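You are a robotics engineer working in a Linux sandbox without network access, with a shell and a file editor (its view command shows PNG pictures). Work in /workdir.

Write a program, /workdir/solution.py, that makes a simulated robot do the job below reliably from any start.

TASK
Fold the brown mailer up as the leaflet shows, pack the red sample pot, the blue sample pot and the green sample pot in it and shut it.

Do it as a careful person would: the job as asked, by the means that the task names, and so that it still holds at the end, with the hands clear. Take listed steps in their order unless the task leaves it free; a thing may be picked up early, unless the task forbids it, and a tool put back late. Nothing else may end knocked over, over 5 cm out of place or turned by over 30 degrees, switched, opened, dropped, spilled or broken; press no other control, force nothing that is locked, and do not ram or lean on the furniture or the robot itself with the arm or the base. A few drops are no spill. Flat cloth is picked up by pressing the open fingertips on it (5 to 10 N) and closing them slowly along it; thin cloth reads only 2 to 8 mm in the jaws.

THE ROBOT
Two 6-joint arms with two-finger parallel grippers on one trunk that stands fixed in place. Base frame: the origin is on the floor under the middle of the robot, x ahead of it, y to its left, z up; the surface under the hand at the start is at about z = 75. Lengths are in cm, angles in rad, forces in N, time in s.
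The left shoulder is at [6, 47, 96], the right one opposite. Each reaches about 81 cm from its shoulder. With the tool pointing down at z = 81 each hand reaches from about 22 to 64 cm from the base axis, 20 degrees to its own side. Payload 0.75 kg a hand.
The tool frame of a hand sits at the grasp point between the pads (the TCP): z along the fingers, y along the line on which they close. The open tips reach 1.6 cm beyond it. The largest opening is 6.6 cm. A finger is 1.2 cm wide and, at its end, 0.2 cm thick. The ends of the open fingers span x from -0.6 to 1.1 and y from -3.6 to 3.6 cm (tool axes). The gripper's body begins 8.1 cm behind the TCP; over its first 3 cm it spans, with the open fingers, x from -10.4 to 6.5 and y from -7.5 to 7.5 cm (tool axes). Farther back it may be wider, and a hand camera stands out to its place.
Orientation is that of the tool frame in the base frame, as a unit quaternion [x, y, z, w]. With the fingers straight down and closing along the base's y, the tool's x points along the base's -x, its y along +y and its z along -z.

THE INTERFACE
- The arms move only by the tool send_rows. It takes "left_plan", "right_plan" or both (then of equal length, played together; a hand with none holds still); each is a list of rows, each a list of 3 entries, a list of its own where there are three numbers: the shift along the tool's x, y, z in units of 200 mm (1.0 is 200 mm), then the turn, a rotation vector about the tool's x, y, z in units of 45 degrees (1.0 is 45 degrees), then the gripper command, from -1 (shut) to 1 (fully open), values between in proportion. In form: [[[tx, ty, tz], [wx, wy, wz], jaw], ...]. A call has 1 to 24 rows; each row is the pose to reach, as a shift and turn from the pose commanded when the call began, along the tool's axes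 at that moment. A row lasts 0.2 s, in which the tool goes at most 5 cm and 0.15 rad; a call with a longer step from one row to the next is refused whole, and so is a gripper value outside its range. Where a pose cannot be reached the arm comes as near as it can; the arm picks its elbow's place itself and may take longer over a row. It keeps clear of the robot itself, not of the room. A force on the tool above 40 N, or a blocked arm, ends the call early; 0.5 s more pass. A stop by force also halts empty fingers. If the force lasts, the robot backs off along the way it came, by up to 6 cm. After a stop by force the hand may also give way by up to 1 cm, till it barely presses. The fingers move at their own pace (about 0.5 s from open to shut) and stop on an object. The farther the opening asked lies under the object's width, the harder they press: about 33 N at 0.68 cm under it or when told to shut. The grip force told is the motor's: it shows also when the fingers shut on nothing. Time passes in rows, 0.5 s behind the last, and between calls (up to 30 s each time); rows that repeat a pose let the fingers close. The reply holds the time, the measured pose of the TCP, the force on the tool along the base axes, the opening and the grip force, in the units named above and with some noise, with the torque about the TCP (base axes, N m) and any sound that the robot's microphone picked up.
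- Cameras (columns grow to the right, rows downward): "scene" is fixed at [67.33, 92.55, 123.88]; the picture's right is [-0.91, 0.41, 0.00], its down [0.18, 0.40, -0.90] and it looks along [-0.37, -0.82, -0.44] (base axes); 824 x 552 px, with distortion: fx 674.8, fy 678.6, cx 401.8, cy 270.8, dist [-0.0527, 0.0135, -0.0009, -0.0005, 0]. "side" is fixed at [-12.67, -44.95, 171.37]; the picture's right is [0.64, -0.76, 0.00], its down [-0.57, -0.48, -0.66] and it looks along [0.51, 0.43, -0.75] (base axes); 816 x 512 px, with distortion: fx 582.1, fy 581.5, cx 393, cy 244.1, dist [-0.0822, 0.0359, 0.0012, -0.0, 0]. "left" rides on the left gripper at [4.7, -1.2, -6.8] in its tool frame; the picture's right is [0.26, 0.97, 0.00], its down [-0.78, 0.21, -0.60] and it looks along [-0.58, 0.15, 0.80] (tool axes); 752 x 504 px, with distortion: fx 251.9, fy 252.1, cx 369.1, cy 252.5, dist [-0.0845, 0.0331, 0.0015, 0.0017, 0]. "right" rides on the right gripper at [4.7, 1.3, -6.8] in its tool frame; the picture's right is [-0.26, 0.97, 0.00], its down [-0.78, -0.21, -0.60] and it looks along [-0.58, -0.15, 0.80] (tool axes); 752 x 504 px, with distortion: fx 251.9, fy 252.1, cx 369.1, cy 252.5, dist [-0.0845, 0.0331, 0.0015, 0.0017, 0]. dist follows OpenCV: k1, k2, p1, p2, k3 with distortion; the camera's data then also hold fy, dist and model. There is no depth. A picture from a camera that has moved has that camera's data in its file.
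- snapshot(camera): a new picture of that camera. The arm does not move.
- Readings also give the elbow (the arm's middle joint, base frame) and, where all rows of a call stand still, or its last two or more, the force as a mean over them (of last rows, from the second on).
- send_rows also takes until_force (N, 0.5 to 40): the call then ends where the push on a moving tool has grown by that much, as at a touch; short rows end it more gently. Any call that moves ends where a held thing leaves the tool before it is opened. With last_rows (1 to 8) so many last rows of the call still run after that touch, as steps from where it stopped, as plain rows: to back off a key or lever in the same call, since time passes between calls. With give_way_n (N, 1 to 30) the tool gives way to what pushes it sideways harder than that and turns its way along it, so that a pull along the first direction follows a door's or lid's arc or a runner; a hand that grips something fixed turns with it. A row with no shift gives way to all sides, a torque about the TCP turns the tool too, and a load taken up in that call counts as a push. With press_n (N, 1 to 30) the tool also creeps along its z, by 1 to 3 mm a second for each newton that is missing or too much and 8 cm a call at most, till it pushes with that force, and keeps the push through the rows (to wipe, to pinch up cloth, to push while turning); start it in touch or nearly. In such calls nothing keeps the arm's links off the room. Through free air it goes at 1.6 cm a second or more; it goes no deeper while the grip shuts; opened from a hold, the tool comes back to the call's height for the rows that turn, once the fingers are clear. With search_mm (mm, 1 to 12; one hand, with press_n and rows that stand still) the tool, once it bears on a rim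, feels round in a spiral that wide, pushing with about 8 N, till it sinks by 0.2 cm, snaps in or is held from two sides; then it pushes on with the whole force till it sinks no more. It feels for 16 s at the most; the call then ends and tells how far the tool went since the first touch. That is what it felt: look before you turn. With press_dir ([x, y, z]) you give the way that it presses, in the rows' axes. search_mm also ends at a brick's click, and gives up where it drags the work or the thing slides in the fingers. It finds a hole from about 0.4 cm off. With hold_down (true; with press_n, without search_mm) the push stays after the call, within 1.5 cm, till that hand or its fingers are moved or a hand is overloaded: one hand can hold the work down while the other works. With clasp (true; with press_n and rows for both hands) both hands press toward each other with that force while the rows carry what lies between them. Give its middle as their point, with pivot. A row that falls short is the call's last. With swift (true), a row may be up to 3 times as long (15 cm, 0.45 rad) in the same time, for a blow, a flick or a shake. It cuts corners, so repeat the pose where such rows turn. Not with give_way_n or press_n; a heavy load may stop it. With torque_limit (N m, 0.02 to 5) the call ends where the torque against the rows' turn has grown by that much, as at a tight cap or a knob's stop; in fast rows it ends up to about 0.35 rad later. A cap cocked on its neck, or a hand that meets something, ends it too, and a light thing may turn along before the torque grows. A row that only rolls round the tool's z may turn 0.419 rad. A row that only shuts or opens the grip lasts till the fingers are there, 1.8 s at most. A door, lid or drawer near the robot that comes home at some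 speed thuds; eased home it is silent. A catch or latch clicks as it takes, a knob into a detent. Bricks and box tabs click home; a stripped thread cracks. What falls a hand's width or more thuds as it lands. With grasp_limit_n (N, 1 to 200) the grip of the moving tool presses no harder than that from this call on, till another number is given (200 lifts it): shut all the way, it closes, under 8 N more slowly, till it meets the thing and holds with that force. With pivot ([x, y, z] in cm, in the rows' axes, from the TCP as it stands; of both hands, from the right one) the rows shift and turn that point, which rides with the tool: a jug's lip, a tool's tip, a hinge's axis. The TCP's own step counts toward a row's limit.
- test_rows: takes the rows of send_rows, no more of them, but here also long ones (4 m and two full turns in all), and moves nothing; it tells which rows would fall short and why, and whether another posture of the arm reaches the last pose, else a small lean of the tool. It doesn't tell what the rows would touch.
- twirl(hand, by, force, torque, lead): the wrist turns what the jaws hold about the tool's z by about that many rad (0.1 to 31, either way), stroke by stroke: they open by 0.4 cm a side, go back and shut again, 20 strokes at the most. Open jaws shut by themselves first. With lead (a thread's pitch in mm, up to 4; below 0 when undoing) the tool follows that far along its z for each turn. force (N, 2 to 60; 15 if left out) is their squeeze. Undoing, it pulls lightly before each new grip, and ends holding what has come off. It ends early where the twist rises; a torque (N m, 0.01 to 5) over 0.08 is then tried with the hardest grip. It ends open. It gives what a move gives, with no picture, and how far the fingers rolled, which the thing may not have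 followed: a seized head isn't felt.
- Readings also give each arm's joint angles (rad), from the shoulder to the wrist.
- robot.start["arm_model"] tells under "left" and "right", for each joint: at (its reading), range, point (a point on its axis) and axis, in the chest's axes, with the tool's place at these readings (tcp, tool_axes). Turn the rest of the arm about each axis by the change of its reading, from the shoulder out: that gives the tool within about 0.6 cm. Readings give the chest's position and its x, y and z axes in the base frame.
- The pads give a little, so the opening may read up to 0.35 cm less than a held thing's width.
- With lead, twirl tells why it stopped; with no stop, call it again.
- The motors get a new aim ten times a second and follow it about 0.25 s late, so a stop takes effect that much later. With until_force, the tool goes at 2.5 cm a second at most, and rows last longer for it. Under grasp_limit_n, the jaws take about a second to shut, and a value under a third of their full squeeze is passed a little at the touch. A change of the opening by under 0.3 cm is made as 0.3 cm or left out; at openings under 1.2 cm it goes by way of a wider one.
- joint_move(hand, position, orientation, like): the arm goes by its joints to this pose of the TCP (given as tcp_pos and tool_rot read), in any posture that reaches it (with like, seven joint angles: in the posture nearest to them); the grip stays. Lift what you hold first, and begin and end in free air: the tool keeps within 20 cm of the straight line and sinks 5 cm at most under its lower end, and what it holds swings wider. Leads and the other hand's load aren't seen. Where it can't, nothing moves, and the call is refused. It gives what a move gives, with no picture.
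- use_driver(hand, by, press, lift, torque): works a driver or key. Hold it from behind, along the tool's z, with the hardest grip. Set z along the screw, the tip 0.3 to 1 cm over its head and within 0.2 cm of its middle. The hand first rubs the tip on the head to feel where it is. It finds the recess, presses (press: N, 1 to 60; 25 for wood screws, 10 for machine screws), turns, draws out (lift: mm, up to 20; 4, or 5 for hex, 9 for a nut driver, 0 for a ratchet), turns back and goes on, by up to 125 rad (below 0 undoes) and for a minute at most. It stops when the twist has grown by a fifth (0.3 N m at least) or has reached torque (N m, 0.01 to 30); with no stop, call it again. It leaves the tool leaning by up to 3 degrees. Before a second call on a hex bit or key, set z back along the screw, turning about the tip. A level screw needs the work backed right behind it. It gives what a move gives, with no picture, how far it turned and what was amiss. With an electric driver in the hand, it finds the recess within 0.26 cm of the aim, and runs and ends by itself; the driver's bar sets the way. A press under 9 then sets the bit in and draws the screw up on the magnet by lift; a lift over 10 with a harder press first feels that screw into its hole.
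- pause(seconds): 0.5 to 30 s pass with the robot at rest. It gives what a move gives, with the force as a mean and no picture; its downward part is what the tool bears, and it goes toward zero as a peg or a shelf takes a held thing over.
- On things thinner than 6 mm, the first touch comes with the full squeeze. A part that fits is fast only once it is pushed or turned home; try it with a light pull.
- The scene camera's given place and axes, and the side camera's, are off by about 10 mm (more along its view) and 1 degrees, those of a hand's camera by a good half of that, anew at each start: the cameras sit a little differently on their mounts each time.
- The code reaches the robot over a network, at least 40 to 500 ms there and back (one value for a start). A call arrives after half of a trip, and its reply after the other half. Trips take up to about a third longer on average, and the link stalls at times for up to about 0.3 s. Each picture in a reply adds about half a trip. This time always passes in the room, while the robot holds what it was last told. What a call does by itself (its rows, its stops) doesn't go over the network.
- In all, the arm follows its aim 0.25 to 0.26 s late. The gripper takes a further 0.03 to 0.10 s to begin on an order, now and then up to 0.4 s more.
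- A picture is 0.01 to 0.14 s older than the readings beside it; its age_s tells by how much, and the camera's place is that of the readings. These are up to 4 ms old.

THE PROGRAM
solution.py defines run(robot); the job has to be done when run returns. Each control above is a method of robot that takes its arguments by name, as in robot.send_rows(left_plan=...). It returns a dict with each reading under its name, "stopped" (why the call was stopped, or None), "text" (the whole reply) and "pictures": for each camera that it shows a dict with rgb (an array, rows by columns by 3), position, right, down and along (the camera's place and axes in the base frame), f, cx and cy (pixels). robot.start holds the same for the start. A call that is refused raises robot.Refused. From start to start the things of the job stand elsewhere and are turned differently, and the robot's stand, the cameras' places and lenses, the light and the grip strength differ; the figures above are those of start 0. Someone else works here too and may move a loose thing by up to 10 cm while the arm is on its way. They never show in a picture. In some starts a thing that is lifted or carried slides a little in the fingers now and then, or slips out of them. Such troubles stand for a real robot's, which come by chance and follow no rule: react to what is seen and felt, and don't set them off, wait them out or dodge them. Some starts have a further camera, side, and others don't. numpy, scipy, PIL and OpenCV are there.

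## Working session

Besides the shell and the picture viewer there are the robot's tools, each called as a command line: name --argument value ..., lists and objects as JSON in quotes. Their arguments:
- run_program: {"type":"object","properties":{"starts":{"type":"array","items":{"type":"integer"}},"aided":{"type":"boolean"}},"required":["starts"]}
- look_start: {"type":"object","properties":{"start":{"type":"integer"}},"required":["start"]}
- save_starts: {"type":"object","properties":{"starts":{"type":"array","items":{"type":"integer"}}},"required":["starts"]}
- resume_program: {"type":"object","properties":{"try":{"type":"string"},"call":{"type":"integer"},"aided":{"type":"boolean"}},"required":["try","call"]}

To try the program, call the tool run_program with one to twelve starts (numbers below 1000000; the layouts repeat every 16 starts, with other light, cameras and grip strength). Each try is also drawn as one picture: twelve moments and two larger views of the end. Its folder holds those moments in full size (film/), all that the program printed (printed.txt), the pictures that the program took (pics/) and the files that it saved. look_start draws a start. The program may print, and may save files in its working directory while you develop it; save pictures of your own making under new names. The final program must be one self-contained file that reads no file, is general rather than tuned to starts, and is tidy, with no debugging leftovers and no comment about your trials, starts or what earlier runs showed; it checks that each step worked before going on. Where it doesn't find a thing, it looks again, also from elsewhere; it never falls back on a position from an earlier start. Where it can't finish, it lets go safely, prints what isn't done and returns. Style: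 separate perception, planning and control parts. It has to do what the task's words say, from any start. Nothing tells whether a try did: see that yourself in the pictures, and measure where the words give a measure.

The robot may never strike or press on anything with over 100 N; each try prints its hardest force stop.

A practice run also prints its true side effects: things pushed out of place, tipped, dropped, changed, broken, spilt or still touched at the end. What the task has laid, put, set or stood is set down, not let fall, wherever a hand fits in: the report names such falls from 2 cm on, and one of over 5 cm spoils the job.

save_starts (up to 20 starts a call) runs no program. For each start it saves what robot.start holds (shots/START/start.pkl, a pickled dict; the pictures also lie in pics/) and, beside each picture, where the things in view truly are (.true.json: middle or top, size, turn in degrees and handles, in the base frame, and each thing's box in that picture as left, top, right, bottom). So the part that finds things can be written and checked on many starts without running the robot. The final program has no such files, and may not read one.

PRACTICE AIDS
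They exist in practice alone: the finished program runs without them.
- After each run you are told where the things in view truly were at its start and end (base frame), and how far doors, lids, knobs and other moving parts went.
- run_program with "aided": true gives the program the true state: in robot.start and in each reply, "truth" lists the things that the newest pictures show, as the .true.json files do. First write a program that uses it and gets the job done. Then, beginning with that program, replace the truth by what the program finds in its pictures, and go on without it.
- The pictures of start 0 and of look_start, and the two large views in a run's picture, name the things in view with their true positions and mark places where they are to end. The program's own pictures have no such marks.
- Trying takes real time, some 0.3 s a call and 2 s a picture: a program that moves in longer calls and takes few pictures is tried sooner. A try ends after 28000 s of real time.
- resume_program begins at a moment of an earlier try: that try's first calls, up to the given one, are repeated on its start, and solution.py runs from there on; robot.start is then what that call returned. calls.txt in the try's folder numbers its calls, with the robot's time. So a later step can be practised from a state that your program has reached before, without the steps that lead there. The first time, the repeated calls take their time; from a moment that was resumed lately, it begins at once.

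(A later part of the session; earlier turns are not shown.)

```bash
cd /workdir; cat src/a_base.py src/b_model.py
```

```text
"""Folds the brown mailer, packs the three sample pots in it and shuts it.

Lengths are in cm, forces in N, and angles in degrees (joint angles in rad).
The parts are: geometry, models, perception, planning, control and the job itself.
"""
import re
from collections import namedtuple
from contextlib import suppress
from copy import copy
from functools import partial

import cv2
import numpy as np
from scipy.optimize import least_squares
from scipy.sparse.csgraph import dijkstra
from scipy.spatial import cKDTree
from scipy.spatial.distance import cdist
from scipy.spatial.transform import Rotation

TABLE = 75.0
UP = np.array([0.0, 0.0, 1.0])
HANDS = ("left", "right")
COLOURS = ("red", "blue", "green")


class Trouble(Exception):
    """A step did not go as planned."""


# ======================================================================================
# Geometry
# ======================================================================================

def unit(v):
    return np.asarray(v, float) / np.linalg.norm(v)


def cos_sin(degrees):
    return np.cos(np.radians(degrees)), np.sin(np.radians(degrees))


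def pose(rotation, position):
    T = np.eye(4)
    T[:3, :3], T[:3, 3] = rotation, position
    return T


def inverse(T):
    return pose(T[:3, :3].T, -T[:3, :3].T @ T[:3, 3])


def apply(T, points):
    return np.asarray(points, float) @ T[:3, :3].T + T[:3, 3]


def shifted(T, shift):
    return pose(T[:3, :3], T[:3, 3] + shift)


def rot_exp(vector):
    return Rotation.from_rotvec(vector).as_matrix()


def rot_log(matrix):
    return Rotation.from_matrix(matrix).as_rotvec()


def rot_y(rad):
    c, s = np.cos(rad), np.sin(rad)
    return np.array([[c, 0, s], [0, 1.0, 0], [-s, 0, c]])


def rot_z(rad):
    c, s = np.cos(rad), np.sin(rad)
    return np.array([[c, -s, 0], [s, c, 0], [0, 0, 1.0]])


def turn_about(point, axis, degrees):
    """The motion that turns space about an axis through a point."""
    R = rot_exp(np.radians(degrees) * np.asarray(axis, float))
    return pose(R, point - R @ point)


def nudged(T, change):
    """T shifted by change[:3] and turned about its own origin by change[3:]."""
    return pose(rot_exp(change[3:]) @ T[:3, :3], T[:3, 3] + change[:3])


def difference(A, B):
    """The change that nudges B into A."""
    return np.r_[A[:3, 3] - B[:3, 3], rot_log(A[:3, :3] @ B[:3, :3].T)]


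def apart(A, B):
    """Distance (cm) and angle (rad) between two poses."""
    change = difference(A, B)
    return np.linalg.norm(change[:3]), np.linalg.norm(change[3:])


def blend(A, B, share):
    return nudged(A, share * difference(B, A))


def on_table(x, y, heading):
    return pose(rot_z(np.radians(heading)), [x, y, TABLE])


def heading_of(T):
    return np.degrees(np.arctan2(T[1, 0], T[0, 0]))


def spot_of(T):
    return np.r_[T[:2, 3], heading_of(T)]


def leaning(azimuth, lean, roll=0.0):
    """Fingers leaning from straight down toward an azimuth; at roll 0 they close levelly."""
    azimuth, lean, roll = np.radians([azimuth, lean, roll])
    return rot_z(azimuth) @ rot_y(-lean) @ np.diag([-1.0, 1, -1]) @ rot_z(roll)


def fingers_along(direction, closing):
    z = unit(direction)
    y = unit(closing - z * (z @ closing))
    return np.c_[np.cross(y, z), y, z]


def polygon_grid(corners, step):
    """Points that fill a convex polygon."""
    corners = np.array(corners, float)
    low, high = corners.min(0), corners.max(0)
    counts = np.maximum(np.round((high - low) / step), 1).astype(int)
    axes = [low[i] + (np.arange(counts[i]) + 0.5) * (high[i] - low[i]) / counts[i] for i in (0, 1)]
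    grid = np.stack(np.meshgrid(*axes), -1).reshape(-1, 2)
    outline = corners.astype(np.float32)
    return grid[[cv2.pointPolygonTest(outline, tuple(map(float, p)), False) >= 0 for p in grid]]


def at_height(points, z):
    return np.c_[points, np.full(len(points), z)]
# ======================================================================================
# Models: the mailer and the robot
# ======================================================================================
# The mailer's frame lies under the middle of its base: u toward the lid, v to the left.
# A side is +1 (left) or -1 (right); an end is +1 (back, with the lid) or -1 (front).

CARD = 0.3
HALF_DEPTH, HALF_WIDTH, WALL = 5.9, 9.0, 6.3
STRIP_HINGE, STRIP_TOP, INNER_WALL = 9.3, 0.7, 6.1
EAR, LID, TUCK, WING, WING_HINGE = 5.3, 11.45, 5.55, 5.25, 8.25
POT_RADIUS, POT_HEIGHT, BOARD = 1.9, 3.4, 0.5
LABEL = [(14, -6), (22, -6), (22, 6), (14, 6)]
SIDE_NAMES, END_NAMES = {1: "left", -1: "right"}, {1: "back", -1: "front"}

Panel = namedtuple("Panel", "parent hinge axis corners rim along fill")


def ear_name(end, side):
    return f"{SIDE_NAMES[side]} {END_NAMES[end]} ear"


def part_name(side, part):
    return f"{SIDE_NAMES[side]} {part}"


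def make_panel(parent, hinge, outward, corners):
    corners = np.array(corners, float)
    rim, along = [], []
    for a, b in zip(corners, np.roll(corners, -1, 0)):
        count = max(1, round(np.linalg.norm(b - a) / 0.5))
        for i in range(count):
            rim += [[*(a + (b - a) * (i + 0.5) / count), z] for z in (-CARD / 2, CARD / 2)]
            along += [[*unit(b - a), 0]] * 2
    return Panel(parent, np.array([*hinge, 0.0]), np.array([outward[1], -outward[0], 0.0]), corners,
                 np.array(rim), np.array(along), at_height(polygon_grid(corners, 0.9), 0))


def make_panels():
    """The blank as it lies flat; each panel hangs on its parent by a crease."""
    def rectangle(u0, u1, v0, v1):
        return [(u0, v0), (u1, v0), (u1, v1), (u0, v1)]
    ear = [(6.3, 9.0), (11.9, 9.0), (11.9, 11.5), (10.3, 14.3), (6.3, 14.3)]
    wing = [(12.6, 8.25), (22.9, 8.25), (21.2, 13.5), (17.6, 13.55), (16.0, 12.65), (14.6, 11.6), (13.4, 10.1)]
    tuck = [(23.65, -7.7), (27.6, -7.7), (28.7, -7.2), (29.2, -6.2),
            (29.2, 6.2), (28.7, 7.2), (27.6, 7.7), (23.65, 7.7)]
    panels = {"base": make_panel(None, (0, 0), (1, 0), rectangle(-5.9, 5.9, -9.3, 9.3)),
              "front": make_panel("base", (-5.9, 0), (-1, 0), rectangle(-12.2, -5.9, -9, 9)),
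              "back": make_panel("base", (5.9, 0), (1, 0), rectangle(5.9, 12.2, -9, 9)),
              "lid": make_panel("back", (12.2, 0), (1, 0), rectangle(12.2, 23.65, -8.25, 8.25)),
              "tuck": make_panel("lid", (23.65, 0), (1, 0), tuck)}
    for side in SIDE_NAMES:
        outer, top, inner = (part_name(side, part) for part in ("outer", "top", "inner"))
        parts = [(ear_name(end, side), END_NAMES[end], 9.0, np.multiply(ear, (end, 1))) for end in END_NAMES]
        parts += [(part_name(side, "wing"), "lid", 8.25, wing),
                  (outer, "base", 9.3, rectangle(-6.05, 6.05, 9.3, 15.6)),
                  (top, outer, 15.6, rectangle(-5.45, 5.45, 15.6, 16.3)),
                  (inner, top, 16.3, rectangle(-5.45, 5.45, 16.3, 22.4))]
        for name, parent, hinge, corners in parts:
            panels[name] = make_panel(parent, (0, hinge * side), (0, side), np.multiply(corners, (1, side)))
    return panels


PANELS = make_panels()


def carried_by(hinge, name):
    """Whether a panel moves with a crease."""
    return name is not None and (name == hinge or carried_by(hinge, PANELS[name].parent))


class Mailer:
    """Where the mailer stands and how far each crease is folded."""

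    def __init__(self, place, angles=None):
        self.place = place
        self.angles = {name: 0.0 for name in PANELS} | (angles or {})
        self.frames = {"base": place @ pose(np.eye(3), UP * CARD / 2)}
        for name, panel in PANELS.items():
            if panel.parent:
                self.frames[name] = self.frames[panel.parent] @ turn_about(panel.hinge, panel.axis, self.angles[name])

    def placed(self, place):
        return Mailer(place, self.angles)

    def folded(self, angles):
        return Mailer(self.place, self.angles | angles)

    def carrying(self, name, angles):
        """The place at which a mailer with other angles has this panel where it is now."""
        return self.frames[name] @ inverse(self.folded(angles).frames[name]) @ self.place

    def points(self, names=PANELS, rims=True):
        """Points all over the named panels."""
        return np.vstack([apply(self.frames[name], np.vstack([PANELS[name].fill, PANELS[name].rim[::2]]) if rims
                                else PANELS[name].fill) for name in names])

    def point(self, *local):
        return apply(self.place, local)

    def direction(self, *local):
        return self.place[:3, :3] @ local

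    def locked(self, side):
        outer, top, inner = (self.angles[part_name(side, part)] for part in ("outer", "top", "inner"))
        return outer > 82 and outer + top + inner > 255


def crease_moment(angle, length):
    """The moment (N cm) that a crease of this length takes to fold it so far."""
    return 2.2 * length * np.radians(min(angle, 0.4 * angle + 7.2))


def strip_shape(side, outer, inner):
    """The creases of a side strip whose outer and inner walls have turned by these angles from flat."""
    top = np.interp(inner - outer, [0, 28, 100, 180], [0, 26, 40, 90])
    return {part_name(side, "outer"): outer, part_name(side, "top"): top, part_name(side, "inner"): inner - outer - top}


def tray_shape():
    """The creases once the four walls stand and are locked."""
    shape = {"front": 90, "back": 90, "lid": 0}
    for side in SIDE_NAMES:
        shape |= strip_shape(side, 90, 270) | {ear_name(end, side): 90 for end in END_NAMES}
    return shape


def lying_flat(angles):
    """The creases of the strips that only the table has bent."""
    return {name: 0 for side in SIDE_NAMES if angles[part_name(side, "outer")] < 15 for name in strip_shape(side, 0, 0)}


# Poses of a hand are those of its tip frame: the tool's axes, midway between the fingertips.
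TIP = pose(np.eye(3), [0.44, 0.0, 1.6])
OPEN = 6.6
JOINTS = [0, 1, 3, 4, 5, 6]
BENT_ELBOW, BENT_WRIST = 0.75, 0.3
PLATFORM_FRONT, PLATFORM_TOP = 18.0, 83.3


class Arm:
    """Kinematics of one arm, from its joint angles to its tip frame."""
    UPPER, FORE, HAND = np.array([5.955, 0, 30.0]), 30.0, 19.97
    TIGHTEST_ELBOW = 2.72

    def __init__(self, start, name):
        model = start["arm_model"][name]
        self.shoulder = np.array(model["point"][1]) + np.round(start["chest position"], 1)
        self.sense = model["axis"][0][2]
        self.limits = np.array(model["range"])[JOINTS]
        self.limits[2, 1] = min(self.limits[2, 1], self.TIGHTEST_ELBOW)

    def chain(self, q):
        """The tip frame, and a point on each joint's axis and that axis."""
        R0 = rot_z(self.sense * q[0])
        R1 = R0 @ rot_y(q[1])
        R2 = R1 @ rot_y(q[2])
        R3 = R2 @ rot_z(self.sense * q[3])
        R4 = R3 @ rot_y(q[4])
        R5 = R4 @ rot_z(self.sense * q[5])
        elbow = self.shoulder + R1 @ self.UPPER
        wrist = elbow + R2[:, 2] * self.FORE
        axes = [self.sense * UP, R0[:, 1], R1[:, 1], self.sense * R2[:, 2], R3[:, 1], self.sense * R4[:, 2]]
        return (pose(R5, wrist + R5[:, 2] * self.HAND) @ TIP,
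                np.array([self.shoulder, self.shoulder, elbow, wrist, wrist, wrist]), np.array(axes))

    def forward(self, q):
        return self.chain(q)[0]

    def room(self, q):
        """How far the joints are from their nearest limit."""
        return np.minimum(q - self.limits[:, 0], self.limits[:, 1] - q).min()

    def postures(self, T):
        """The elbow-up joint angles that give this tip frame."""
        reach = apply(T, -TIP[:3, 3] - UP * self.HAND) - self.shoulder
        upper, crook = np.linalg.norm(self.UPPER), np.arctan2(self.UPPER[0], self.UPPER[2])
        cosine = (reach @ reach - upper ** 2 - self.FORE ** 2) / (2 * upper * self.FORE)
        if abs(cosine) >= 1:
            return []
        yaw, bend = np.arctan2(reach[1], reach[0]), np.arccos(cosine)
        lift = (np.arctan2(np.hypot(*reach[:2]), reach[2]) - crook
                - np.arctan2(self.FORE * np.sin(bend), upper + self.FORE * cosine))
        W = (rot_z(yaw) @ rot_y(lift + bend + crook)).T @ T[:3, :3]
        return [np.array([self.sense * yaw, lift, bend + crook, self.sense * np.arctan2(k * W[1, 2], k * W[0, 2]),
                          k * np.arccos(np.clip(W[2, 2], -1, 1)), self.sense * np.arctan2(k * W[2, 1], -k * W[2, 0])])
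                for k in (1, -1)]

    def balls(self, q, width):
        """Spheres (x, y, z, radius) that cover the gripper and the arm's links."""
        T, points, _ = self.chain(q)
        links = np.vstack([np.linspace(points[3], points[2], 9)[1:], np.linspace(points[2], points[1], 7)[1:-1]])
        return np.vstack([gripper_balls(T, width), at_height(links, 3.2)])

    def extent(self, q):
        """How far ahead, and how far from the robot's axis, the gripper reaches."""
        x, y, _ = apply(self.forward(q), GRIPPER[:, :3]).T
        return np.array([(x + GRIPPER[:, 3]).max(), (np.hypot(x, y) + GRIPPER[:, 3]).max()])


def make_gripper():
    """Spheres in the tip frame: x, y, z, radius, and the finger they ride on (0 for the body)."""
    balls = []
    for finger in (1, -1):
        for back in (0.4, 1.2, 2.2, 3.4, 4.8, 6.3, 7.8):
            half = 0.1 + min(back, 6.8) * 0.17
            spread = 0.6 + min(back, 6.8) * 0.35 - half
            for x in [0] if back < 1 else [-spread, spread] if back < 3 else [-spread, 0, spread]:
                balls.append([x - 0.06 * back, finger * half, -back, max(half, 0.35), finger])
    balls += [[x, y, -11.2, 1.7, 0] for x in (-2.0, 1.2) for y in np.linspace(-6, 6, 7)]
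    balls += [[4.2, y, z, 2.1, 0] for y in (-1.2, 1.2) for z in (-9.8, -11.6)]
    balls += [[-8.4, y, z, 2.5, 0] for y in (-1, 1) for z in (-14.4, -16.1)] + [[-4.9, 0, -14.6, 2, 0]]
    return np.array(balls + [[-0.44, 0, z, 3.6, 0] for z in (-14.6, -18.1, -21.6)])


GRIPPER = make_gripper()
FINGER_BALLS = np.count_nonzero(GRIPPER[:, 4])


def gripper_balls(T, width):
    return np.c_[apply(T, GRIPPER[:, :3] + np.outer(GRIPPER[:, 4], [0, width / 2, 0])), GRIPPER[:, 3]]


def out_of_sight(eye, points, balls):
    """Which points the robot's platform or the spheres hide from the eye."""
    rays, to_balls = points - eye, balls[:, :3] - eye
    lengths = np.linalg.norm(rays, axis=1, keepdims=True)
    along = rays / lengths @ to_balls.T
    behind_balls = ((to_balls ** 2).sum(1) - along ** 2 < balls[:, 3] ** 2) & (along > 0) & (along < lengths)
    at_top = eye[0] + rays[:, 0] * np.clip((PLATFORM_TOP - eye[2]) / (rays[:, 2] + 1e-9), 0, 1)
    return behind_balls.any(1) | (np.minimum(at_top, points[:, 0]) < PLATFORM_FRONT + 1) & (points[:, 2] < PLATFORM_TOP)
```

```bash
cd /workdir; cat src/c_see.py
```

```text
# ======================================================================================
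# Perception
# ======================================================================================

def sample(image, pixels):
    flat = pixels.reshape(-1, 2).astype(np.float32)
    padded = np.zeros((-(-len(flat) // 1024) * 1024 or 1024, 2), np.float32)
    padded[:len(flat)] = flat
    values = cv2.remap(np.asarray(image, np.float32), padded.reshape(-1, 1024, 2), None, cv2.INTER_LINEAR)
    return values.reshape(len(padded), *image.shape[2:])[:len(flat)].reshape(*pixels.shape[:-1], *image.shape[2:])


class View:
    """An undistorted, white-balanced picture with its camera's pose."""

    def __init__(self, picture):
        self.focal = np.array([picture["f"], picture.get("fy", picture["f"])])
        self.centre = np.array([picture["cx"], picture["cy"]])
        U, _, V = np.linalg.svd(np.c_[picture["right"], picture["down"], picture["along"]])
        self.camera = pose(U @ V, picture["position"])
        K = np.array([[self.focal[0], 0, self.centre[0]], [0, self.focal[1], self.centre[1]], [0, 0, 1]])
        lens = np.array(picture.get("dist", np.zeros(5)), float)
        rgb = cv2.undistort(np.ascontiguousarray(picture["rgb"]), K, lens)
        self.shape = rgb.shape[:2]
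        seen = cv2.undistort(np.full(self.shape, 255, np.uint8), K, lens)
        self.valid = cv2.erode(seen, np.ones((3, 3), np.uint8), borderValue=0) > 250
        smooth = cv2.GaussianBlur(rgb.astype(np.float32), (0, 0), 0.8)
        light = smooth.mean(2)
        tint = smooth / (light[..., None] + 1)
        grey = ((light > np.percentile(light, 40)) & (light < 245) & self.valid
                & (np.abs(tint[..., 0] - tint[..., 2]) < 0.25))
        self.rgb = smooth / np.median(tint[grey], 0)
        red, green, blue = self.rgb.transpose(2, 0, 1)
        self.light = self.rgb.mean(2)
        self.amber = red - blue
        self.warmth = self.amber / (red + blue + 12)
        hue = (red - green) / np.maximum(self.amber, 1)
        self.card = (self.warmth > 0.085) & (hue > 0.2) & (hue < 0.8) & self.valid
        self.white = 1.25 * np.median(self.light[self.card]) if self.card.sum() > 3000 else np.median(self.light[grey])
        self.bare = (self.warmth < 0.05) & (self.light > 0.45 * self.white) & self.valid

    def hide(self, balls):
        """Where the robot is in the way, the picture tells nothing of what lies behind."""
        pixels = np.stack(np.meshgrid(*(np.arange(2, size, 4) for size in self.shape[::-1])), -1)
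        points = self.on_plane(pixels.reshape(-1, 2), TABLE)
        hidden = out_of_sight(self.camera[:3, 3], points, balls) & (apply(inverse(self.camera), points)[:, 2] > 0)
        hidden = cv2.dilate(hidden.reshape(pixels.shape[:2]).astype(np.uint8), np.ones((3, 3), np.uint8))
        self.bare &= cv2.resize(hidden, self.shape[::-1], interpolation=cv2.INTER_NEAREST) == 0
        return self

    def project(self, points, camera=None):
        local = apply(inverse(self.camera if camera is None else camera), points)
        return local[..., :2] / np.maximum(local[..., 2:], 1e-3) * self.focal + self.centre

    def on_plane(self, pixels, z):
        pixels = np.asarray(pixels, float)
        rays = np.concatenate([(pixels - self.centre) / self.focal, np.ones_like(pixels[..., :1])], -1)
        rays = rays @ self.camera[:3, :3].T
        return self.camera[:3, 3] + rays * (z - self.camera[2, 3]) / rays[..., 2:]

    def pixel_rate(self, points, normals, camera):
        """How fast the pixels move along their normals as the points move."""
        local = apply(inverse(camera), points)
        rate = normals * self.focal / local[:, 2:]
        return np.c_[rate, -(rate * local[:, :2]).sum(1) / local[:, 2]] @ camera[:3, :3].T

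    def normals(self, points, tangents, camera):
        """Pixels of points on an edge, the edge's normals there and its length in pixels per cm."""
        pixels = self.project(points, camera)
        along = (self.project(points + 0.05 * tangents, camera) - pixels) / 0.05
        size = np.linalg.norm(along, axis=1) + 1e-9
        return pixels, along[:, ::-1] * [1, -1] / size[:, None], size


def profiles(pixels, normals, reach):
    """Offsets, and the pixels at these offsets along each normal."""
    offsets = np.arange(-reach - 3, reach + 4.0)
    return offsets, pixels[:, None] + offsets[:, None] * normals[:, None]


def step_position(values, offsets, best):
    """Where exactly each profile rises, round its best index."""
    window = values[np.arange(len(values))[:, None], best[:, None] + np.arange(7)]
    rise = np.maximum(np.diff(window), 0) ** 2
    return offsets[best] + 0.5 + (rise * np.arange(6)).sum(1) / (rise.sum(1) + 1e-9)


def robust_step(jacobian, errors, prior, sigmas, reach):
    """One damped step of a fit that shrugs off wrong edges; also gives the fit's information."""
    step, damping = np.zeros(len(sigmas)), np.diag(1 / sigmas ** 2)
    for i in range(6):
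        scale = max(0.6, reach / (3 + 2 * i))
        weights = 1 / (1 + ((errors - jacobian @ step) / scale) ** 2) / scale ** 2 / 6
        information = jacobian.T @ (weights[:, None] * jacobian) + damping
        step = np.linalg.solve(information, jacobian.T @ (weights * errors) - damping @ prior)
    return step, information


def sigmas_of(cm, degrees):
    return np.r_[np.broadcast_to(cm, 3), np.radians(np.broadcast_to(degrees, 3))]


# ---- the hand cameras on their mounts

def finger_edges(view, mount, width):
    """Points on the fingertips' outline (tip frame), their pixels and outward normals."""
    points, tangents, inside = [], [], []
    for finger in (1, -1):
        near, far = np.array([0.5, finger * width / 2, 0]), np.array([-0.5, finger * width / 2, 0])
        outer = near + [0, finger * 0.15, 0]
        outer_way, far_way = np.array([0.21, finger * 0.411, -1]), np.array([-0.339, finger * 0.088, -1])
        for start, way, shares in ((outer, outer_way, np.linspace(0.2, 3, 12)), (far, far_way, np.linspace(0.2, 3, 12)),
                                   (far, near - far, np.linspace(0.15, 0.85, 8))):
            points += [start + way * share for share in shares]
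            tangents += [way] * len(shares)
            inside += [(outer + far + outer_way + far_way) / 2] * len(shares)
    pixels, normals, _ = view.normals(np.array(points), np.array(tangents), mount)
    outward = np.sign(((pixels - view.project(inside, mount)) * normals).sum(1))
    return np.array(points), pixels, normals * outward[:, None]


def find_mount(view, nominal, width):
    """The camera's pose in the tip frame, from the open fingers in its picture; None if they don't show."""
    points, _, normals = finger_edges(view, nominal, width)
    steps = np.arange(-1.8, 1.81, 0.2)
    shifts = np.stack(np.meshgrid(steps, steps, steps), -1).reshape(-1, 3)
    pixels = view.project(points[None] - shifts[:, None], nominal)
    log_red = np.log(cv2.GaussianBlur(view.rgb[..., 0], (0, 0), 1.5) + 10)
    contrast = np.clip(sample(log_red, pixels + 4 * normals) - sample(log_red, pixels - 4 * normals), -0.5, 0.5)
    mount = shifted(nominal, shifts[np.argmax(contrast.mean(1) - 0.01 * (shifts ** 2).sum(1))])
    for reach in (8, 5, 3, 3):
        points, pixels, normals = finger_edges(view, mount, width)
        offsets, line = profiles(pixels, normals, reach)
        red = sample(view.rgb[..., 0], line)
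        rise = (red[:, 4:-2] - red[:, 2:-4]) / (red[:, 4:-2] + red[:, 2:-4] + 10)
        errors, found = step_position(red, offsets, rise.argmax(1)), rise.max(1) > 0.1
        rate = view.pixel_rate(points, normals, mount)
        jacobian = -np.c_[rate, np.cross(points - mount[:3, 3], rate)]
        step, _ = robust_step(jacobian[found], errors[found], difference(mount, nominal), sigmas_of(0.6, 0.5), reach)
        mount = nudged(mount, step)
    return mount if np.mean(found & (np.abs(errors) < 1)) > 0.6 else None


# ---- the mailer

def in_front(corners, near=0.8):
    """The part of a polygon (camera frame) that lies before the lens."""
    kept = []
    for a, b in zip(corners, np.roll(corners, -1, 0)):
        if a[2] > near:
            kept.append(a)
        if (a[2] > near) != (b[2] > near):
            kept.append(a + (b - a) * (near - a[2]) / (b[2] - a[2]))
    return np.array(kept)


def silhouette(view, mailer, camera):
    mask, to_camera = np.zeros(view.shape, np.uint8), inverse(camera)
    for name, panel in PANELS.items():
        for z in (-CARD / 2, 0, CARD / 2):
            corners = in_front(apply(to_camera @ mailer.frames[name], at_height(panel.corners, z)))
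            if len(corners) > 2:
                cv2.fillPoly(mask, [np.round(view.project(corners, np.eye(4)) * 8).astype(np.int32)], 1, 8, 3)
    return cv2.morphologyEx(mask, cv2.MORPH_CLOSE, np.ones((3, 3), np.uint8))


RIM_OWNERS = np.concatenate([[name] * len(panel.rim) for name, panel in PANELS.items()])
RIM_CARRIERS = {hinge: np.array([carried_by(hinge, name) for name in RIM_OWNERS]) for hinge in PANELS}


def outline(view, mailer, camera):
    """The model's rim points on its silhouette: their indices, places, pixels and outward normals."""
    mask = silhouette(view, mailer, camera).astype(np.float32)
    points = np.vstack([apply(mailer.frames[name], panel.rim) for name, panel in PANELS.items()])
    tangents = np.vstack([panel.along @ mailer.frames[name][:3, :3].T for name, panel in PANELS.items()])
    pixels, normals, size = view.normals(points, tangents, camera)
    ahead, behind = sample(mask, pixels + 2.5 * normals), sample(mask, pixels - 2.5 * normals)
    normals[ahead > behind] *= -1
    twins = pixels.reshape(-1, 2, 2)[:, ::-1].reshape(-1, 2)
    depth = apply(inverse(camera), points)[:, 2]
    keep = ((np.abs(ahead - behind) > 0.9) & (((pixels - twins) * normals).sum(1) >= 0) & (depth > 2)
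            & (pixels > 3).all(1) & (pixels < np.array(view.shape[::-1]) - 4).all(1)
            & (size * depth / view.focal[0] > 0.24))
    return np.flatnonzero(keep), points[keep], pixels[keep], normals[keep]


def card_edges(view, pixels, normals, reach):
    """How far along each normal the brown ends against a bare background, and whether it does."""
    offsets, line = profiles(pixels, normals, reach)
    amber, card, warmth, light, valid = (sample(image, line) for image in
                                         (view.amber, view.card, view.warmth, view.light, view.valid))
    drop = (amber[:, 2:-4] - amber[:, 4:-2]) / np.maximum(amber[:, :-6], 4)
    good = ((card[:, :-6] > 0.5) & (warmth[:, 6:] < 0.5 * warmth[:, :-6]) & (valid[:, 6:] > 0.99)
            & (light[:, 6:] > 0.33 * view.white) & (drop > 0.2))
    best = np.argmax(np.where(good, np.minimum(drop, 0.6) - 0.25 * np.abs(offsets[3:-3]) / reach, -9), 1)
    return step_position(-amber, offsets, best), good.any(1)


STANDING = sigmas_of([5, 5, 0.02], [0.1, 0.1, 15])
HELD = sigmas_of([1, 1, 0.5], 3)
FIXED = sigmas_of(0.001, 0.001)
KNOWN_CAMERA, LOOSE_CAMERA = sigmas_of(0.08, 0.3), sigmas_of(3, 10)
Fit = namedtuple("Fit", "mailer cameras match edges spread")


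def fit_mailer(views, guess, hinges=None, freedom=STANDING, camera_slack=KNOWN_CAMERA,
               reaches=(25, 20, 12, 8, 5, 3, 3)):
    """Fits the model's outline to the pictures; hinges maps the free creases to how unsure they are."""
    hinges = hinges or {}
    mailer, cameras, own = guess, [view.camera for view in views], 6 + len(hinges)
    sigmas = np.r_[freedom, list(hinges.values()), np.tile(camera_slack, len(views))]
    for reach in reaches:
        jacobians, errors, hits = [], [], 0
        for i, (view, camera) in enumerate(zip(views, cameras)):
            index, points, pixels, normals = outline(view, mailer, camera)
            error, found = card_edges(view, pixels, normals, reach)
            rate = view.pixel_rate(points, normals, camera)
            J = np.zeros((len(points), len(sigmas)))
            J[:, :6] = np.c_[rate, np.cross(points - mailer.place[:3, 3], rate)]
            for k, name in enumerate(hinges):
                frame, panel = mailer.frames[name], PANELS[name]
                swing = np.cross(frame[:3, :3] @ panel.axis, points - apply(frame, panel.hinge))
                J[:, 6 + k] = np.radians((rate * swing).sum(1)) * RIM_CARRIERS[name][index]
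            J[:, own + 6 * i:own + 6 * i + 6] = -np.c_[rate, np.cross(points - camera[:3, 3], rate)]
            jacobians.append(J[found])
            errors.append(error[found])
            hits += np.sum(found & (np.abs(error) < 1.5))
        prior = np.r_[difference(mailer.place, guess.place), [mailer.angles[n] - guess.angles[n] for n in hinges],
                      np.ravel([difference(camera, view.camera) for camera, view in zip(cameras, views)])]
        step, information = robust_step(np.vstack(jacobians), np.concatenate(errors), prior, sigmas, reach)
        mailer = Mailer(nudged(mailer.place, step[:6]),
                        mailer.angles | {name: mailer.angles[name] + step[6 + k] for k, name in enumerate(hinges)})
        cameras = [nudged(camera, change) for camera, change in zip(cameras, step[own:].reshape(-1, 6))]
    spread = np.sqrt(np.diag(np.linalg.inv(information)))
    match = min(agreement(view, mailer, camera) for view, camera in zip(views, cameras))
    return Fit(mailer, cameras, match, hits, dict(zip(hinges, spread[6:])) | {"place": spread[:3].max()})


def agreement(view, mailer, camera):
    """The share of the model's silhouette, and of the card close round it, on which the picture agrees."""
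    mask = silhouette(view, mailer, camera)
    outside = cv2.distanceTransform(1 - mask, cv2.DIST_L2, 3)
    core = cv2.erode(mask, np.ones((5, 5), np.uint8))
    label = in_front(apply(inverse(camera) @ mailer.frames["lid"], at_height(LABEL, 0)))
    if len(label) > 2 and apply(inverse(mailer.frames["lid"]), camera[:3, 3])[2] < 0:
        cv2.fillPoly(core, [np.round(view.project(label, np.eye(4))).astype(np.int32)], 0)
    core = core > 0
    right = np.sum(core & view.card)
    return right / (right + np.sum(core & view.bare) + np.sum(view.card & (outside > 2.5) & (outside < 15)) + 1)


def search_mailer(view, guess, span, turn, step):
    """Slides and turns the model over the table till it covers the most brown."""
    evidence = cv2.GaussianBlur(view.card.astype(np.float32) - view.bare, (0, 0), 2)
    points = guess.points(rims=False)[::3] - guess.place[:3, 3]
    steps = np.arange(-span, span + 0.01, step)
    centres = guess.place[:3, 3] + at_height(np.stack(np.meshgrid(steps, steps), -1).reshape(-1, 2), 0)
    best = (-np.inf, None)
    for angle in np.arange(-turn, turn + 0.01, 4 * step):
        R = rot_z(np.radians(angle))
        scores = sample(evidence, view.project(centres[:, None] + points @ R.T)).mean(1)
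        if scores.max() > best[0]:
            best = (scores.max(), pose(R @ guess.place[:3, :3], centres[scores.argmax()]))
    return guess.placed(best[1])


def recognise(view, guesses, hinges, freedom):
    """The best fit from any of the guesses; where none is good, it is sought farther off and with looser creases."""
    def best(fits):
        return max(enumerate(fits), key=lambda pair: pair[1].match - 0.003 * (pair[0] > 0))[1]
    fit = best([fit_mailer([view], guess, hinges, freedom) for guess in guesses])
    if fit.match < 0.97:
        moved = [search_mailer(view, guess, span=14, turn=40, step=1.25) for guess in guesses]
        fit = best([fit, *(fit_mailer([view], guess, hinges, freedom) for guess in moved)])
    if fit.match < 0.97:
        loose = {name: 8 for name in PANELS if name in ("front", "lid", "tuck") or name.endswith(("ear", "wing"))}
        fit = best([fit, fit_mailer([view], fit.mailer, loose | hinges, freedom)])
    return fit


def locate_camera(view, blank):
    """The pose of a hand's camera in the flat blank's frame, or None where the blank doesn't show well."""
    for span in (0, 5, 12):
        seen = search_mailer(view, blank, span, turn=2 * span, step=1.25)
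        fit = fit_mailer([view], seen, freedom=FIXED, camera_slack=LOOSE_CAMERA,
                         reaches=(40, 40, 30, 20, 12, 8, 5, 3, 3, 3))
        if fit.match > 0.96 and fit.edges > 100:
            return inverse(seen.place) @ fit.cameras[0]
    return None


def fit_offsets(arms, shots, guess):
    """The joints' zero offsets and the blank's place, from (hand, joint readings, tip pose on the blank).

    Also gives how badly each shot fits: about 1 for a good one."""
    def misfits(x):
        place, rows = on_table(*x[12:]), []
        for name, readings, tip in shots:
            i = 6 * HANDS.index(name)
            change = difference(arms[name].forward(readings + x[i:i + 6]) @ inverse(tip), place)
            rows.append(change / sigmas_of(0.1, 0.4))
        return np.array(rows)
    x = least_squares(lambda x: np.r_[misfits(x).ravel(), x[:12] / 0.05],
                      np.r_[np.zeros(12), guess[:2, 3], heading_of(guess)], loss="soft_l1").x
    return dict(zip(HANDS, x[:12].reshape(2, 6))), on_table(*x[12:]), np.sqrt((misfits(x) ** 2).mean(1))


# ---- the pots and their board

def top_view(view, centre, z, half, step):
    """The picture as it would look from straight above on the plane at z, and the place of each pixel."""
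    steps = np.arange(-half, half + step / 2, step)
    grid = np.stack([*np.meshgrid(centre[0] + steps, centre[1] + steps), np.full((len(steps),) * 2, z)], -1)
    return sample(view.rgb * view.valid[..., None], view.project(grid)), grid


def colourfulness(rgb, colour):
    channel = ("red", "green", "blue").index(colour)
    others = np.delete(rgb, channel, -1)
    rival = others.max(-1) if colour != "red" else others[..., 0] + 2 * np.maximum(others[..., 0] - others[..., 1], 0)
    return (rgb[..., channel] - rival) / (rgb[..., channel] + 25)


def find_pot(view, colour, near, z, half=22):
    """The middle of the lid, at height z, that has a white label in a ring of this colour; or None."""
    step = 0.1
    rgb, grid = top_view(view, near, z, half, step)
    tint = np.minimum(cv2.GaussianBlur(colourfulness(rgb, colour), (0, 0), 1), 0.3)
    ring = [np.roll(tint, np.round(np.multiply(cos_sin(a), 1.62 / step)).astype(int), (0, 1)) for a in range(0, 360, 24)]
    paleness = cv2.GaussianBlur(rgb.min(2) / (rgb.max(2) + 15), (0, 0), 0.5 / step)
    score = np.sort(ring, 0)[2:8].mean(0) * (paleness > 0.65) * (cv2.GaussianBlur(rgb.min(2), (0, 0), 5) > 0.4 * view.white)
    if score.max() < 0.08:
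        return None
    centre = grid.reshape(-1, 3)[score.argmax()]
    ways = at_height(np.transpose(cos_sin(np.arange(0, 360, 10))), 0)
    radii = np.arange(0.7, 1.9, 0.03)
    for _ in range(3):
        white = sample(view.rgb.min(2), view.project(centre + radii[None, :, None] * ways[:, None]))
        edge = radii[4:-4][np.argmax(white[:, :-8] - white[:, 8:], 1)]
        circle = least_squares(lambda x: edge - x[2] - ways[:, :2] @ x[:2], [0, 0, 1.3], loss="cauchy", f_scale=0.06).x
        centre = centre + [*circle[:2], 0]
    return centre if 1.0 < circle[2] < 1.7 else None


def find_board(view, pots):
    """The corners of the blue board under the pots, or None."""
    step = 0.25
    rgb, grid = top_view(view, np.mean(pots, 0), TABLE + BOARD, 24, step)
    blue = cv2.morphologyEx((colourfulness(rgb, "blue") > 0.11).astype(np.uint8), cv2.MORPH_OPEN, np.ones((3, 3)))
    count, labels = cv2.connectedComponents(cv2.morphologyEx(blue, cv2.MORPH_CLOSE, np.ones((9, 9))))
    close = np.min([np.linalg.norm(grid[..., :2] - pot[:2], axis=2) for pot in pots], 0) < 4.5
    votes = np.bincount(labels[close], minlength=count)[1:]
    if not votes.any():
        return None
    centre, size, angle = cv2.minAreaRect(grid[labels == 1 + votes.argmax()][:, :2].astype(np.float32))
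    return cv2.boxPoints((centre, np.add(size, 1.0), angle)) if 7 < min(size) < 14 and 19 < max(size) < 30 else None
```

```bash
cd /workdir; sed -n 1,330p src/d_plan.py
```

```text
# ======================================================================================
# Planning
# ======================================================================================

# One station of a hand's path: its tip frame, its opening and the force it should give there.
Way = namedtuple("Way", "pose width push", defaults=(OPEN, np.zeros(3)))
# One hand keeps the mailer in one of the holds while the other follows the paths; the unheld ones need no hold.
Work = namedtuple("Work", "holder holds worker paths unheld", defaults=((),))
POT_GRIP, POT_OPENING, POT_LOOSE = 1.8, 5.6, 4.6


def placed(place, ways):
    """Ways given in the mailer's frame, in the base frame."""
    return [Way(place @ way.pose, way.width, place[:3, :3] @ way.push) for way in ways]


def eased(ways):
    return [Way(way.pose, way.width) for way in ways]


def between(a, b, share):
    return Way(blend(a.pose, b.pose, share), a.width + share * (b.width - a.width), a.push + share * (b.push - a.push))


def subdivide(first, ways, step, turn):
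    """The path from first through the ways, in steps no longer than these (cm, rad)."""
    steps = []
    for a, b in zip([first, *ways], ways):
        distance, angle = apart(a.pose, b.pose)
        count = int(max(1, np.ceil(distance / step), np.ceil(angle / turn)))
        steps += [between(a, b, (i + 1) / count) for i in range(count)]
    return steps


def shortest_route(nodes, weights, passable):
    """The cheapest chain of passable links from the first node to the second, or None."""
    nodes = np.array(nodes)
    costs = np.linalg.norm((nodes[:, None] - nodes[None]) * weights, axis=2)
    costs += 0.1 * costs[0, 1] + 1e-6
    checked = set()
    for _ in range(600):
        lengths, before = dijkstra(costs, indices=0, return_predecessors=True)
        if np.isinf(lengths[1]):
            break
        chain = [1]
        while chain[0]:
            chain.insert(0, before[chain[0]])
        for link in zip(chain, chain[1:]):
            if link not in checked and not passable(*nodes[list(link)]):
                costs[link] = costs[link[::-1]] = np.inf
                break
            checked.add(link)
        else:
            return list(nodes[chain[1:]])
    return None


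def level_route(start, goal, gap):
    """Spots (x, y, heading) that lead from start to goal with room to spare, as gap tells it."""
    ends, weights = np.array([start, goal]), np.array([1, 1, 0.35])
    rooms = np.array([gap(end) for end in ends])

    def clear(spot):
        away = np.linalg.norm((ends - spot) * weights, axis=1)
        return gap(spot) > min(2.0, *(rooms + 0.2 * away - 0.4))

    def passable(a, b):
        return all(map(clear, np.linspace(a, b, int(np.linalg.norm((b - a) * weights)) + 2)))

    if passable(*ends):
        return list(ends)
    chance = np.random.default_rng(0)
    for spread in (4, 8):
        nodes = start + (goal - start) * chance.uniform(size=(150, 1)) + chance.normal(size=(150, 3)) * [spread, spread, 12]
        route = shortest_route([*ends, *filter(clear, nodes)], weights, passable)
        if route:
            return [start, *route]
    raise Trouble("no free way over the table")


def halfway(start, goal):
    """A posture near the middle between two in which the wrist is not stretched out."""
    return max((start + (goal - start) * share for share in (0.5, 0.4, 0.6, 0.3, 0.7)),
               key=lambda q: min(abs(q[4]), BENT_WRIST))


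def straight_legs(arm, start, goal):
    """A move of the joints, cut into legs on which the tool swings little from its straight line."""
    path = np.array([apply(arm.forward(q), -TIP[:3, 3]) for q in np.linspace(start, goal, 9)])
    swing = np.linalg.norm(path - np.linspace(path[0], path[-1], 9), axis=1).max()
    if swing < 12 and path[:, 2].min() > min(path[0, 2], path[-1, 2]) - 3 and np.abs(goal - start).max() < 2.2:
        return [goal]
    middle = halfway(start, goal)
    return straight_legs(arm, start, middle) + straight_legs(arm, middle, goal)


def platform_gap(balls):
    x, _, z, r = balls.T
    return (np.hypot(np.maximum(x - PLATFORM_FRONT, 0), np.maximum(z - PLATFORM_TOP, 0)) - r).min()


class Room:
    """What is known to stand on the table, and how the arms keep clear of it."""
    FAR, NEAR, ENOUGH = 67.0, 67.0, 1.5

    def __init__(self, hands):
        self.hands = hands
        self.mailer, self.board, self.pots = None, None, {}

    def other(self, hand):
        return next(h for h in self.hands.values() if h is not hand)

    def fixed_gap(self, balls, fingers=True):
        """How far the spheres are from the table, the robot's platform, the pots and the things beyond them."""
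        x, y, z, r = balls.T
        solid = np.ones(len(r), bool) if fingers else r > 1
        gaps = [(z - r - TABLE)[solid], platform_gap(balls) - 0.5]
        for pot in self.pots.values():
            beside = np.maximum(np.hypot(x - pot[0], y - pot[1]) - POT_RADIUS, 0)
            gaps.append(np.hypot(beside, np.maximum(z - pot[2], 0)) - r)
        edge = -25 if self.board is None else self.board[:, 1].min() - 12
        gaps.append(np.linalg.norm(np.maximum([39 - x, y - edge, z - TABLE - 28], 0), axis=0) - r)
        return min(gap.min() for gap in gaps)

    @staticmethod
    def ball_gap(balls, others):
        return (cdist(balls[:, :3], others[:, :3]) - balls[:, 3:] - others[:, 3]).min()

    def free_gap(self, hand, width, alone=False):
        """A function that tells how far the arm is from everything in a posture; alone, the other arm doesn't count."""
        others, card = self.other(hand).balls(), cKDTree(self.mailer.points())

        def gap(q):
            balls = hand.arm.balls(q, width)
            return min(self.fixed_gap(balls), np.inf if alone else self.ball_gap(balls, others) - 0.5,
                       (card.query(balls[:, :3])[0] - balls[:, 3]).min() - 0.4)
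        return gap

    def route(self, hand, goal, width):
        """Postures that lead the arm to the goal through free air."""
        arm, gap = hand.arm, self.free_gap(hand, width)
        ends = [(arm.forward(q)[:3, 3], gap(q)) for q in (hand.q, goal)]
        farthest = np.max([(self.FAR, self.NEAR), arm.extent(hand.q) + 1, arm.extent(goal) + 1], 0)

        def clear(q):
            tip = arm.forward(q)[:3, 3]
            needed = min(4.0, *(room - 0.3 + 0.2 * np.linalg.norm(tip - end) for end, room in ends))
            return gap(q) > needed and np.all(arm.extent(q) < farthest)

        def passable(a, b):
            count = int(np.abs(b - a) @ [55, 50, 45, 14, 22, 12] / 3) + 2
            return all(clear(a + (b - a) * share) for share in (np.arange(1, count) * 0.618) % 1)

        nodes, chance = [hand.q, goal], np.random.default_rng(0)
        if passable(hand.q, goal):
            return [goal]
        for q in (hand.q, goal):
            T = arm.forward(q)
            for rise, back in ((6, 0), (12, 0), (22, 0), (0, 7), (6, 7), (14, 10)):
                nodes += arm.postures(shifted(T, rise * UP - back * T[:3, 2]))
            for lift, bend in ((0.2, 0.1), (0.5, 0.45), (0.8, 0.7), (1.1, 0.9), (0.8, 0.3), (1.3, 0.7)):
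                nodes += [np.r_[q[:3] + [0, -lift, bend], wrist[3:]] for wrist in (hand.q, goal)]
        for spread in (0.5, 1.0, 1.5):
            shares = chance.uniform(size=(60, 1))
            nodes += list(hand.q + (goal - hand.q) * shares + [0, -0.25, -0.15, 0, 0, 0]
                          + spread * chance.normal(size=(60, 6)) * [0.3, 0.35, 0.35, 0.5, 0.5, 0.5])
            nodes[2:] = [q for q in nodes[2:] if hand.within_limits(q) > 0.05 and abs(q[4]) > BENT_WRIST and clear(q)]
            route = shortest_route(nodes, np.array([2, 2, 2, 1, 1, 0.7]), passable)
            if route:
                return route
        raise Trouble(f"no free way for the {hand.name} arm")

    def margin(self, hand, ways, q, others, slack=0.0):
        """The least margin (cm) to obstacles and joint limits on a path begun in posture q."""
        least = np.inf
        for way in [ways[0], *subdivide(ways[0], ways[1:], 5.0, 0.3)]:
            following = hand.posture(way.pose, q)
            if following is None or np.abs(following - q).max() > 0.9:
                return -np.inf
            q, balls = following, hand.arm.balls(following, way.width)
            least = min(least, 15 * hand.within_limits(q), 7 * abs(q[4]) - 0.5, 5 * (q[2] - BENT_ELBOW),
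                        self.fixed_gap(balls, fingers=False), platform_gap(balls) - slack, self.FAR - np.max(balls[:, 0] + balls[:, 3]),
                        np.inf if others is None else self.ball_gap(balls, others))
        return least

    def best_posture(self, hand, ways, others=None, slack=0.0):
        """The posture in which to begin a path, and the path's margin."""
        options = [(q, self.margin(hand, ways, q, others, slack)) for q in hand.arm.postures(ways[0].pose)]

        def merit(option):
            q, margin = option
            return min(margin, self.ENOUGH) - 0.02 * np.abs(q - hand.q).sum() - 0.3 * max(abs(q[3]), abs(q[5]), 2.1)
        return max(options, key=merit, default=(None, -np.inf))

    def footprint_gap(self, angles):
        """A function that tells how far the mailer, so folded, is from the other things at any place."""
        local = Mailer(np.eye(4), angles).points()[::2]
        things = [at_height(polygon_grid(self.board, 0.8), TABLE + BOARD)]
        things += [pot + [*np.multiply(cos_sin(a), POT_RADIUS), -z] for pot in self.pots.values()
                   if not self.in_mailer(pot) for a in range(0, 360, 30) for z in (0, 1.5)]
        tree = cKDTree(np.vstack(things))

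        def gap(place):
            x, y, z = (points := apply(place, local)).T
            high = z > TABLE + 2
            return min(tree.query(points, distance_upper_bound=6)[0].min() - 0.4, self.FAR + 4 - x.max(),
                       np.min(x[high] - PLATFORM_FRONT, initial=np.inf), x.min() - 12)
        return gap

    def work_margin(self, place, work, hold, needed):
        """The least margin of a piece of work with the mailer at about this place; ends early below needed."""
        q, least = self.best_posture(work.holder, placed(place, hold), slack=self.ENOUGH)
        if least < needed:
            return least
        holding = work.holder.arm.balls(work.holder.posture(place @ hold[-1].pose, q), hold[-1].width)
        for path, others in [*((path, holding) for path in work.paths), *((path, None) for path in work.unheld)]:
            least = min(least, self.best_posture(work.worker, placed(place, path), others, self.ENOUGH)[1])
            if least < needed:
                break
        return least

    def choose_place(self, liked, shape, work, tilt=np.eye(4)):
        """The place and the hold that leave the work enough margin, near the liked (x, y, heading).

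        Places where the wrist reaches far out, where unseen things may stand, are shunned."""
        gap = self.footprint_gap(shape)
        wrists = np.array([apply(tilt @ way.pose, -UP * Arm.HAND) for path in work.paths for way in path])

        def cost(spot):
            reach = np.hypot(*apply(on_table(*spot), wrists)[:, :2].T).max()
            return 0.04 * np.linalg.norm((spot - liked) * [1, 1, 0.3]) + 0.1 * np.clip(reach + 5 - self.NEAR, 0, 7)

        spots = [np.add(liked, (dx, dy, turn)) for dx in range(-8, 9, 2) for dy in np.arange(-6, 17, 1.5)
                 for turn in range(-28, 29, 7)]
        here = spot_of(self.mailer.place)
        ranked = sorted([(cost(here) - 0.3, here), *((cost(spot), spot) for spot in spots)], key=lambda pair: pair[0])
        best = (-np.inf, None, None)
        for spot_cost, spot in ranked:
            needed, place = max(best[0] + spot_cost, 0.3), on_table(*spot) @ tilt
            if needed >= self.ENOUGH:
                break
            free = min(self.ENOUGH, gap(place))
            for hold in work.holds if free > max(needed, 0.8) else []:
                margin = min(free, self.work_margin(place, work, hold, needed))
                if margin > needed:
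                    best, needed = (margin - spot_cost, place, hold), margin
        if best[1] is None:
            raise Trouble("no room to work on the mailer")
        return best[1:]

    def slide_route(self, goal):
        """Places through which the mailer slides to the goal without meeting the other things.

        It goes tipped as it is at that end of the way at which it is tipped more."""
        gap, tipped = self.footprint_gap(self.mailer.angles), min(self.mailer.place, goal, key=lambda T: T[2, 2])
        tilt = inverse(on_table(*spot_of(tipped))) @ tipped
        spots = level_route(spot_of(self.mailer.place), spot_of(goal), lambda spot: gap(on_table(*spot) @ tilt))
        return [on_table(*spot) @ tilt for spot in spots]

    def drag_leg(self, goal):
        """The first places of a slide, as far as the blank may go unwatched: it strays by a share of its way."""
        gap, (start, *places) = self.footprint_gap(self.mailer.angles), self.slide_route(goal)
        steps = [way.pose for way in subdivide(Way(start), [Way(places[0])], 1.0, 0.04)]
        count = next((i for i, place in enumerate(steps) if i > max(3, 3 * gap(place))), len(steps))
        return [start, steps[count - 1]]

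    def pot_route(self, hand, goal):
        """Tip poses that take a held pot upright, at its present height, to above the goal."""
        start, free = hand.way.pose, self.free_gap(hand, 2 * POT_RADIUS)

        def tip(spot):
            return pose(rot_z(np.radians(spot[2])) @ start[:3, :3], [*spot[:2], start[2, 3]])

        def gap(spot):
            q = hand.posture(tip(spot), hand.q)
            return -np.inf if q is None or abs(q[4]) < 0.15 else free(q)
        turn = np.degrees(difference(goal, start)[5])
        return [tip(spot) for spot in level_route(np.r_[start[:2, 3], 0], np.r_[goal[:2, 3], turn], gap)]

    def in_mailer(self, point):
        u, v, _ = apply(inverse(self.mailer.place), point)
        return abs(u) < HALF_DEPTH and abs(v) < HALF_WIDTH

    def packed(self, colour):
        return colour in self.pots and self.in_mailer(self.pots[colour])

    def pot_top(self, point):
        """The middle of the lid of a pot that stands at this point: in the mailer, on the board or on the table."""
        floor = CARD if self.in_mailer([*point[:2], TABLE]) else BOARD if self.depth_in_board(point) > 0 else 0
        return np.array([*point[:2], TABLE + floor + POT_HEIGHT])

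    def without(self, *colours):
        """The room as it is once these pots are out of the way."""
        room = copy(self)
        room.pots = {name: pot for name, pot in self.pots.items() if name not in colours}
        return room

    def depth_in_board(self, point):
        return -np.inf if self.board is None else cv2.pointPolygonTest(
            np.float32(self.board), tuple(map(float, point[:2])), True)

    def transfer(self, hand, pot, releases, needed):
        """The path from a grasp of the pot to one of the releases that leaves most margin, if more than needed."""
        gap, best = self.free_gap(hand, POT_OPENING, alone=True), (needed, None)
        for release in releases:
            for turn in (0, -20, 20, -40, 40, -60, -80):
                grasp = pose(rot_z(np.radians(turn)) @ release[:3, :3], pot - POT_GRIP * UP)
                ways = [Way(shifted(grasp, rise * UP), POT_OPENING) for rise in (6, 0, 8)] + setting_down(release)
                q, margin = self.best_posture(hand, ways)
                if margin > best[0]:
                    margin = min(margin, gap(q), gap(hand.posture(grasp, q)) + 0.3, self.ENOUGH) - 0.002 * abs(turn)
                    best = max(best, (margin, ways), key=lambda option: option[0])
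            if best[0] > self.ENOUGH - 0.3:
                break
        return best[1]

    def choose_transfer(self, colour):
        """The hand that moves a pot next, and its path: the left into the mailer, else the right to within its reach."""
        room, (left, right) = self.without(colour), self.hands.values()
        pot, release = self.pots[colour], self.mailer.place @ pot_release(colour)
        if ways := room.transfer(left, pot, [release], 0.4):
            return left, ways
        for spot in self.handover_spots():
            azimuth = np.degrees(np.arctan2(*(spot - right.arm.shoulder)[1::-1]))
            releases = [pose(leaning(azimuth - turn, lean), spot - POT_GRIP * UP) for lean in (5, 18, 30) for turn in (0, 30)]
            if room.transfer(left, spot, [release], 0.5) and (ways := room.transfer(right, pot, releases, 0.6)):
                return right, ways
        raise Trouble(f"no hand gets the {colour} pot to the mailer")

    def handover_spots(self):
```

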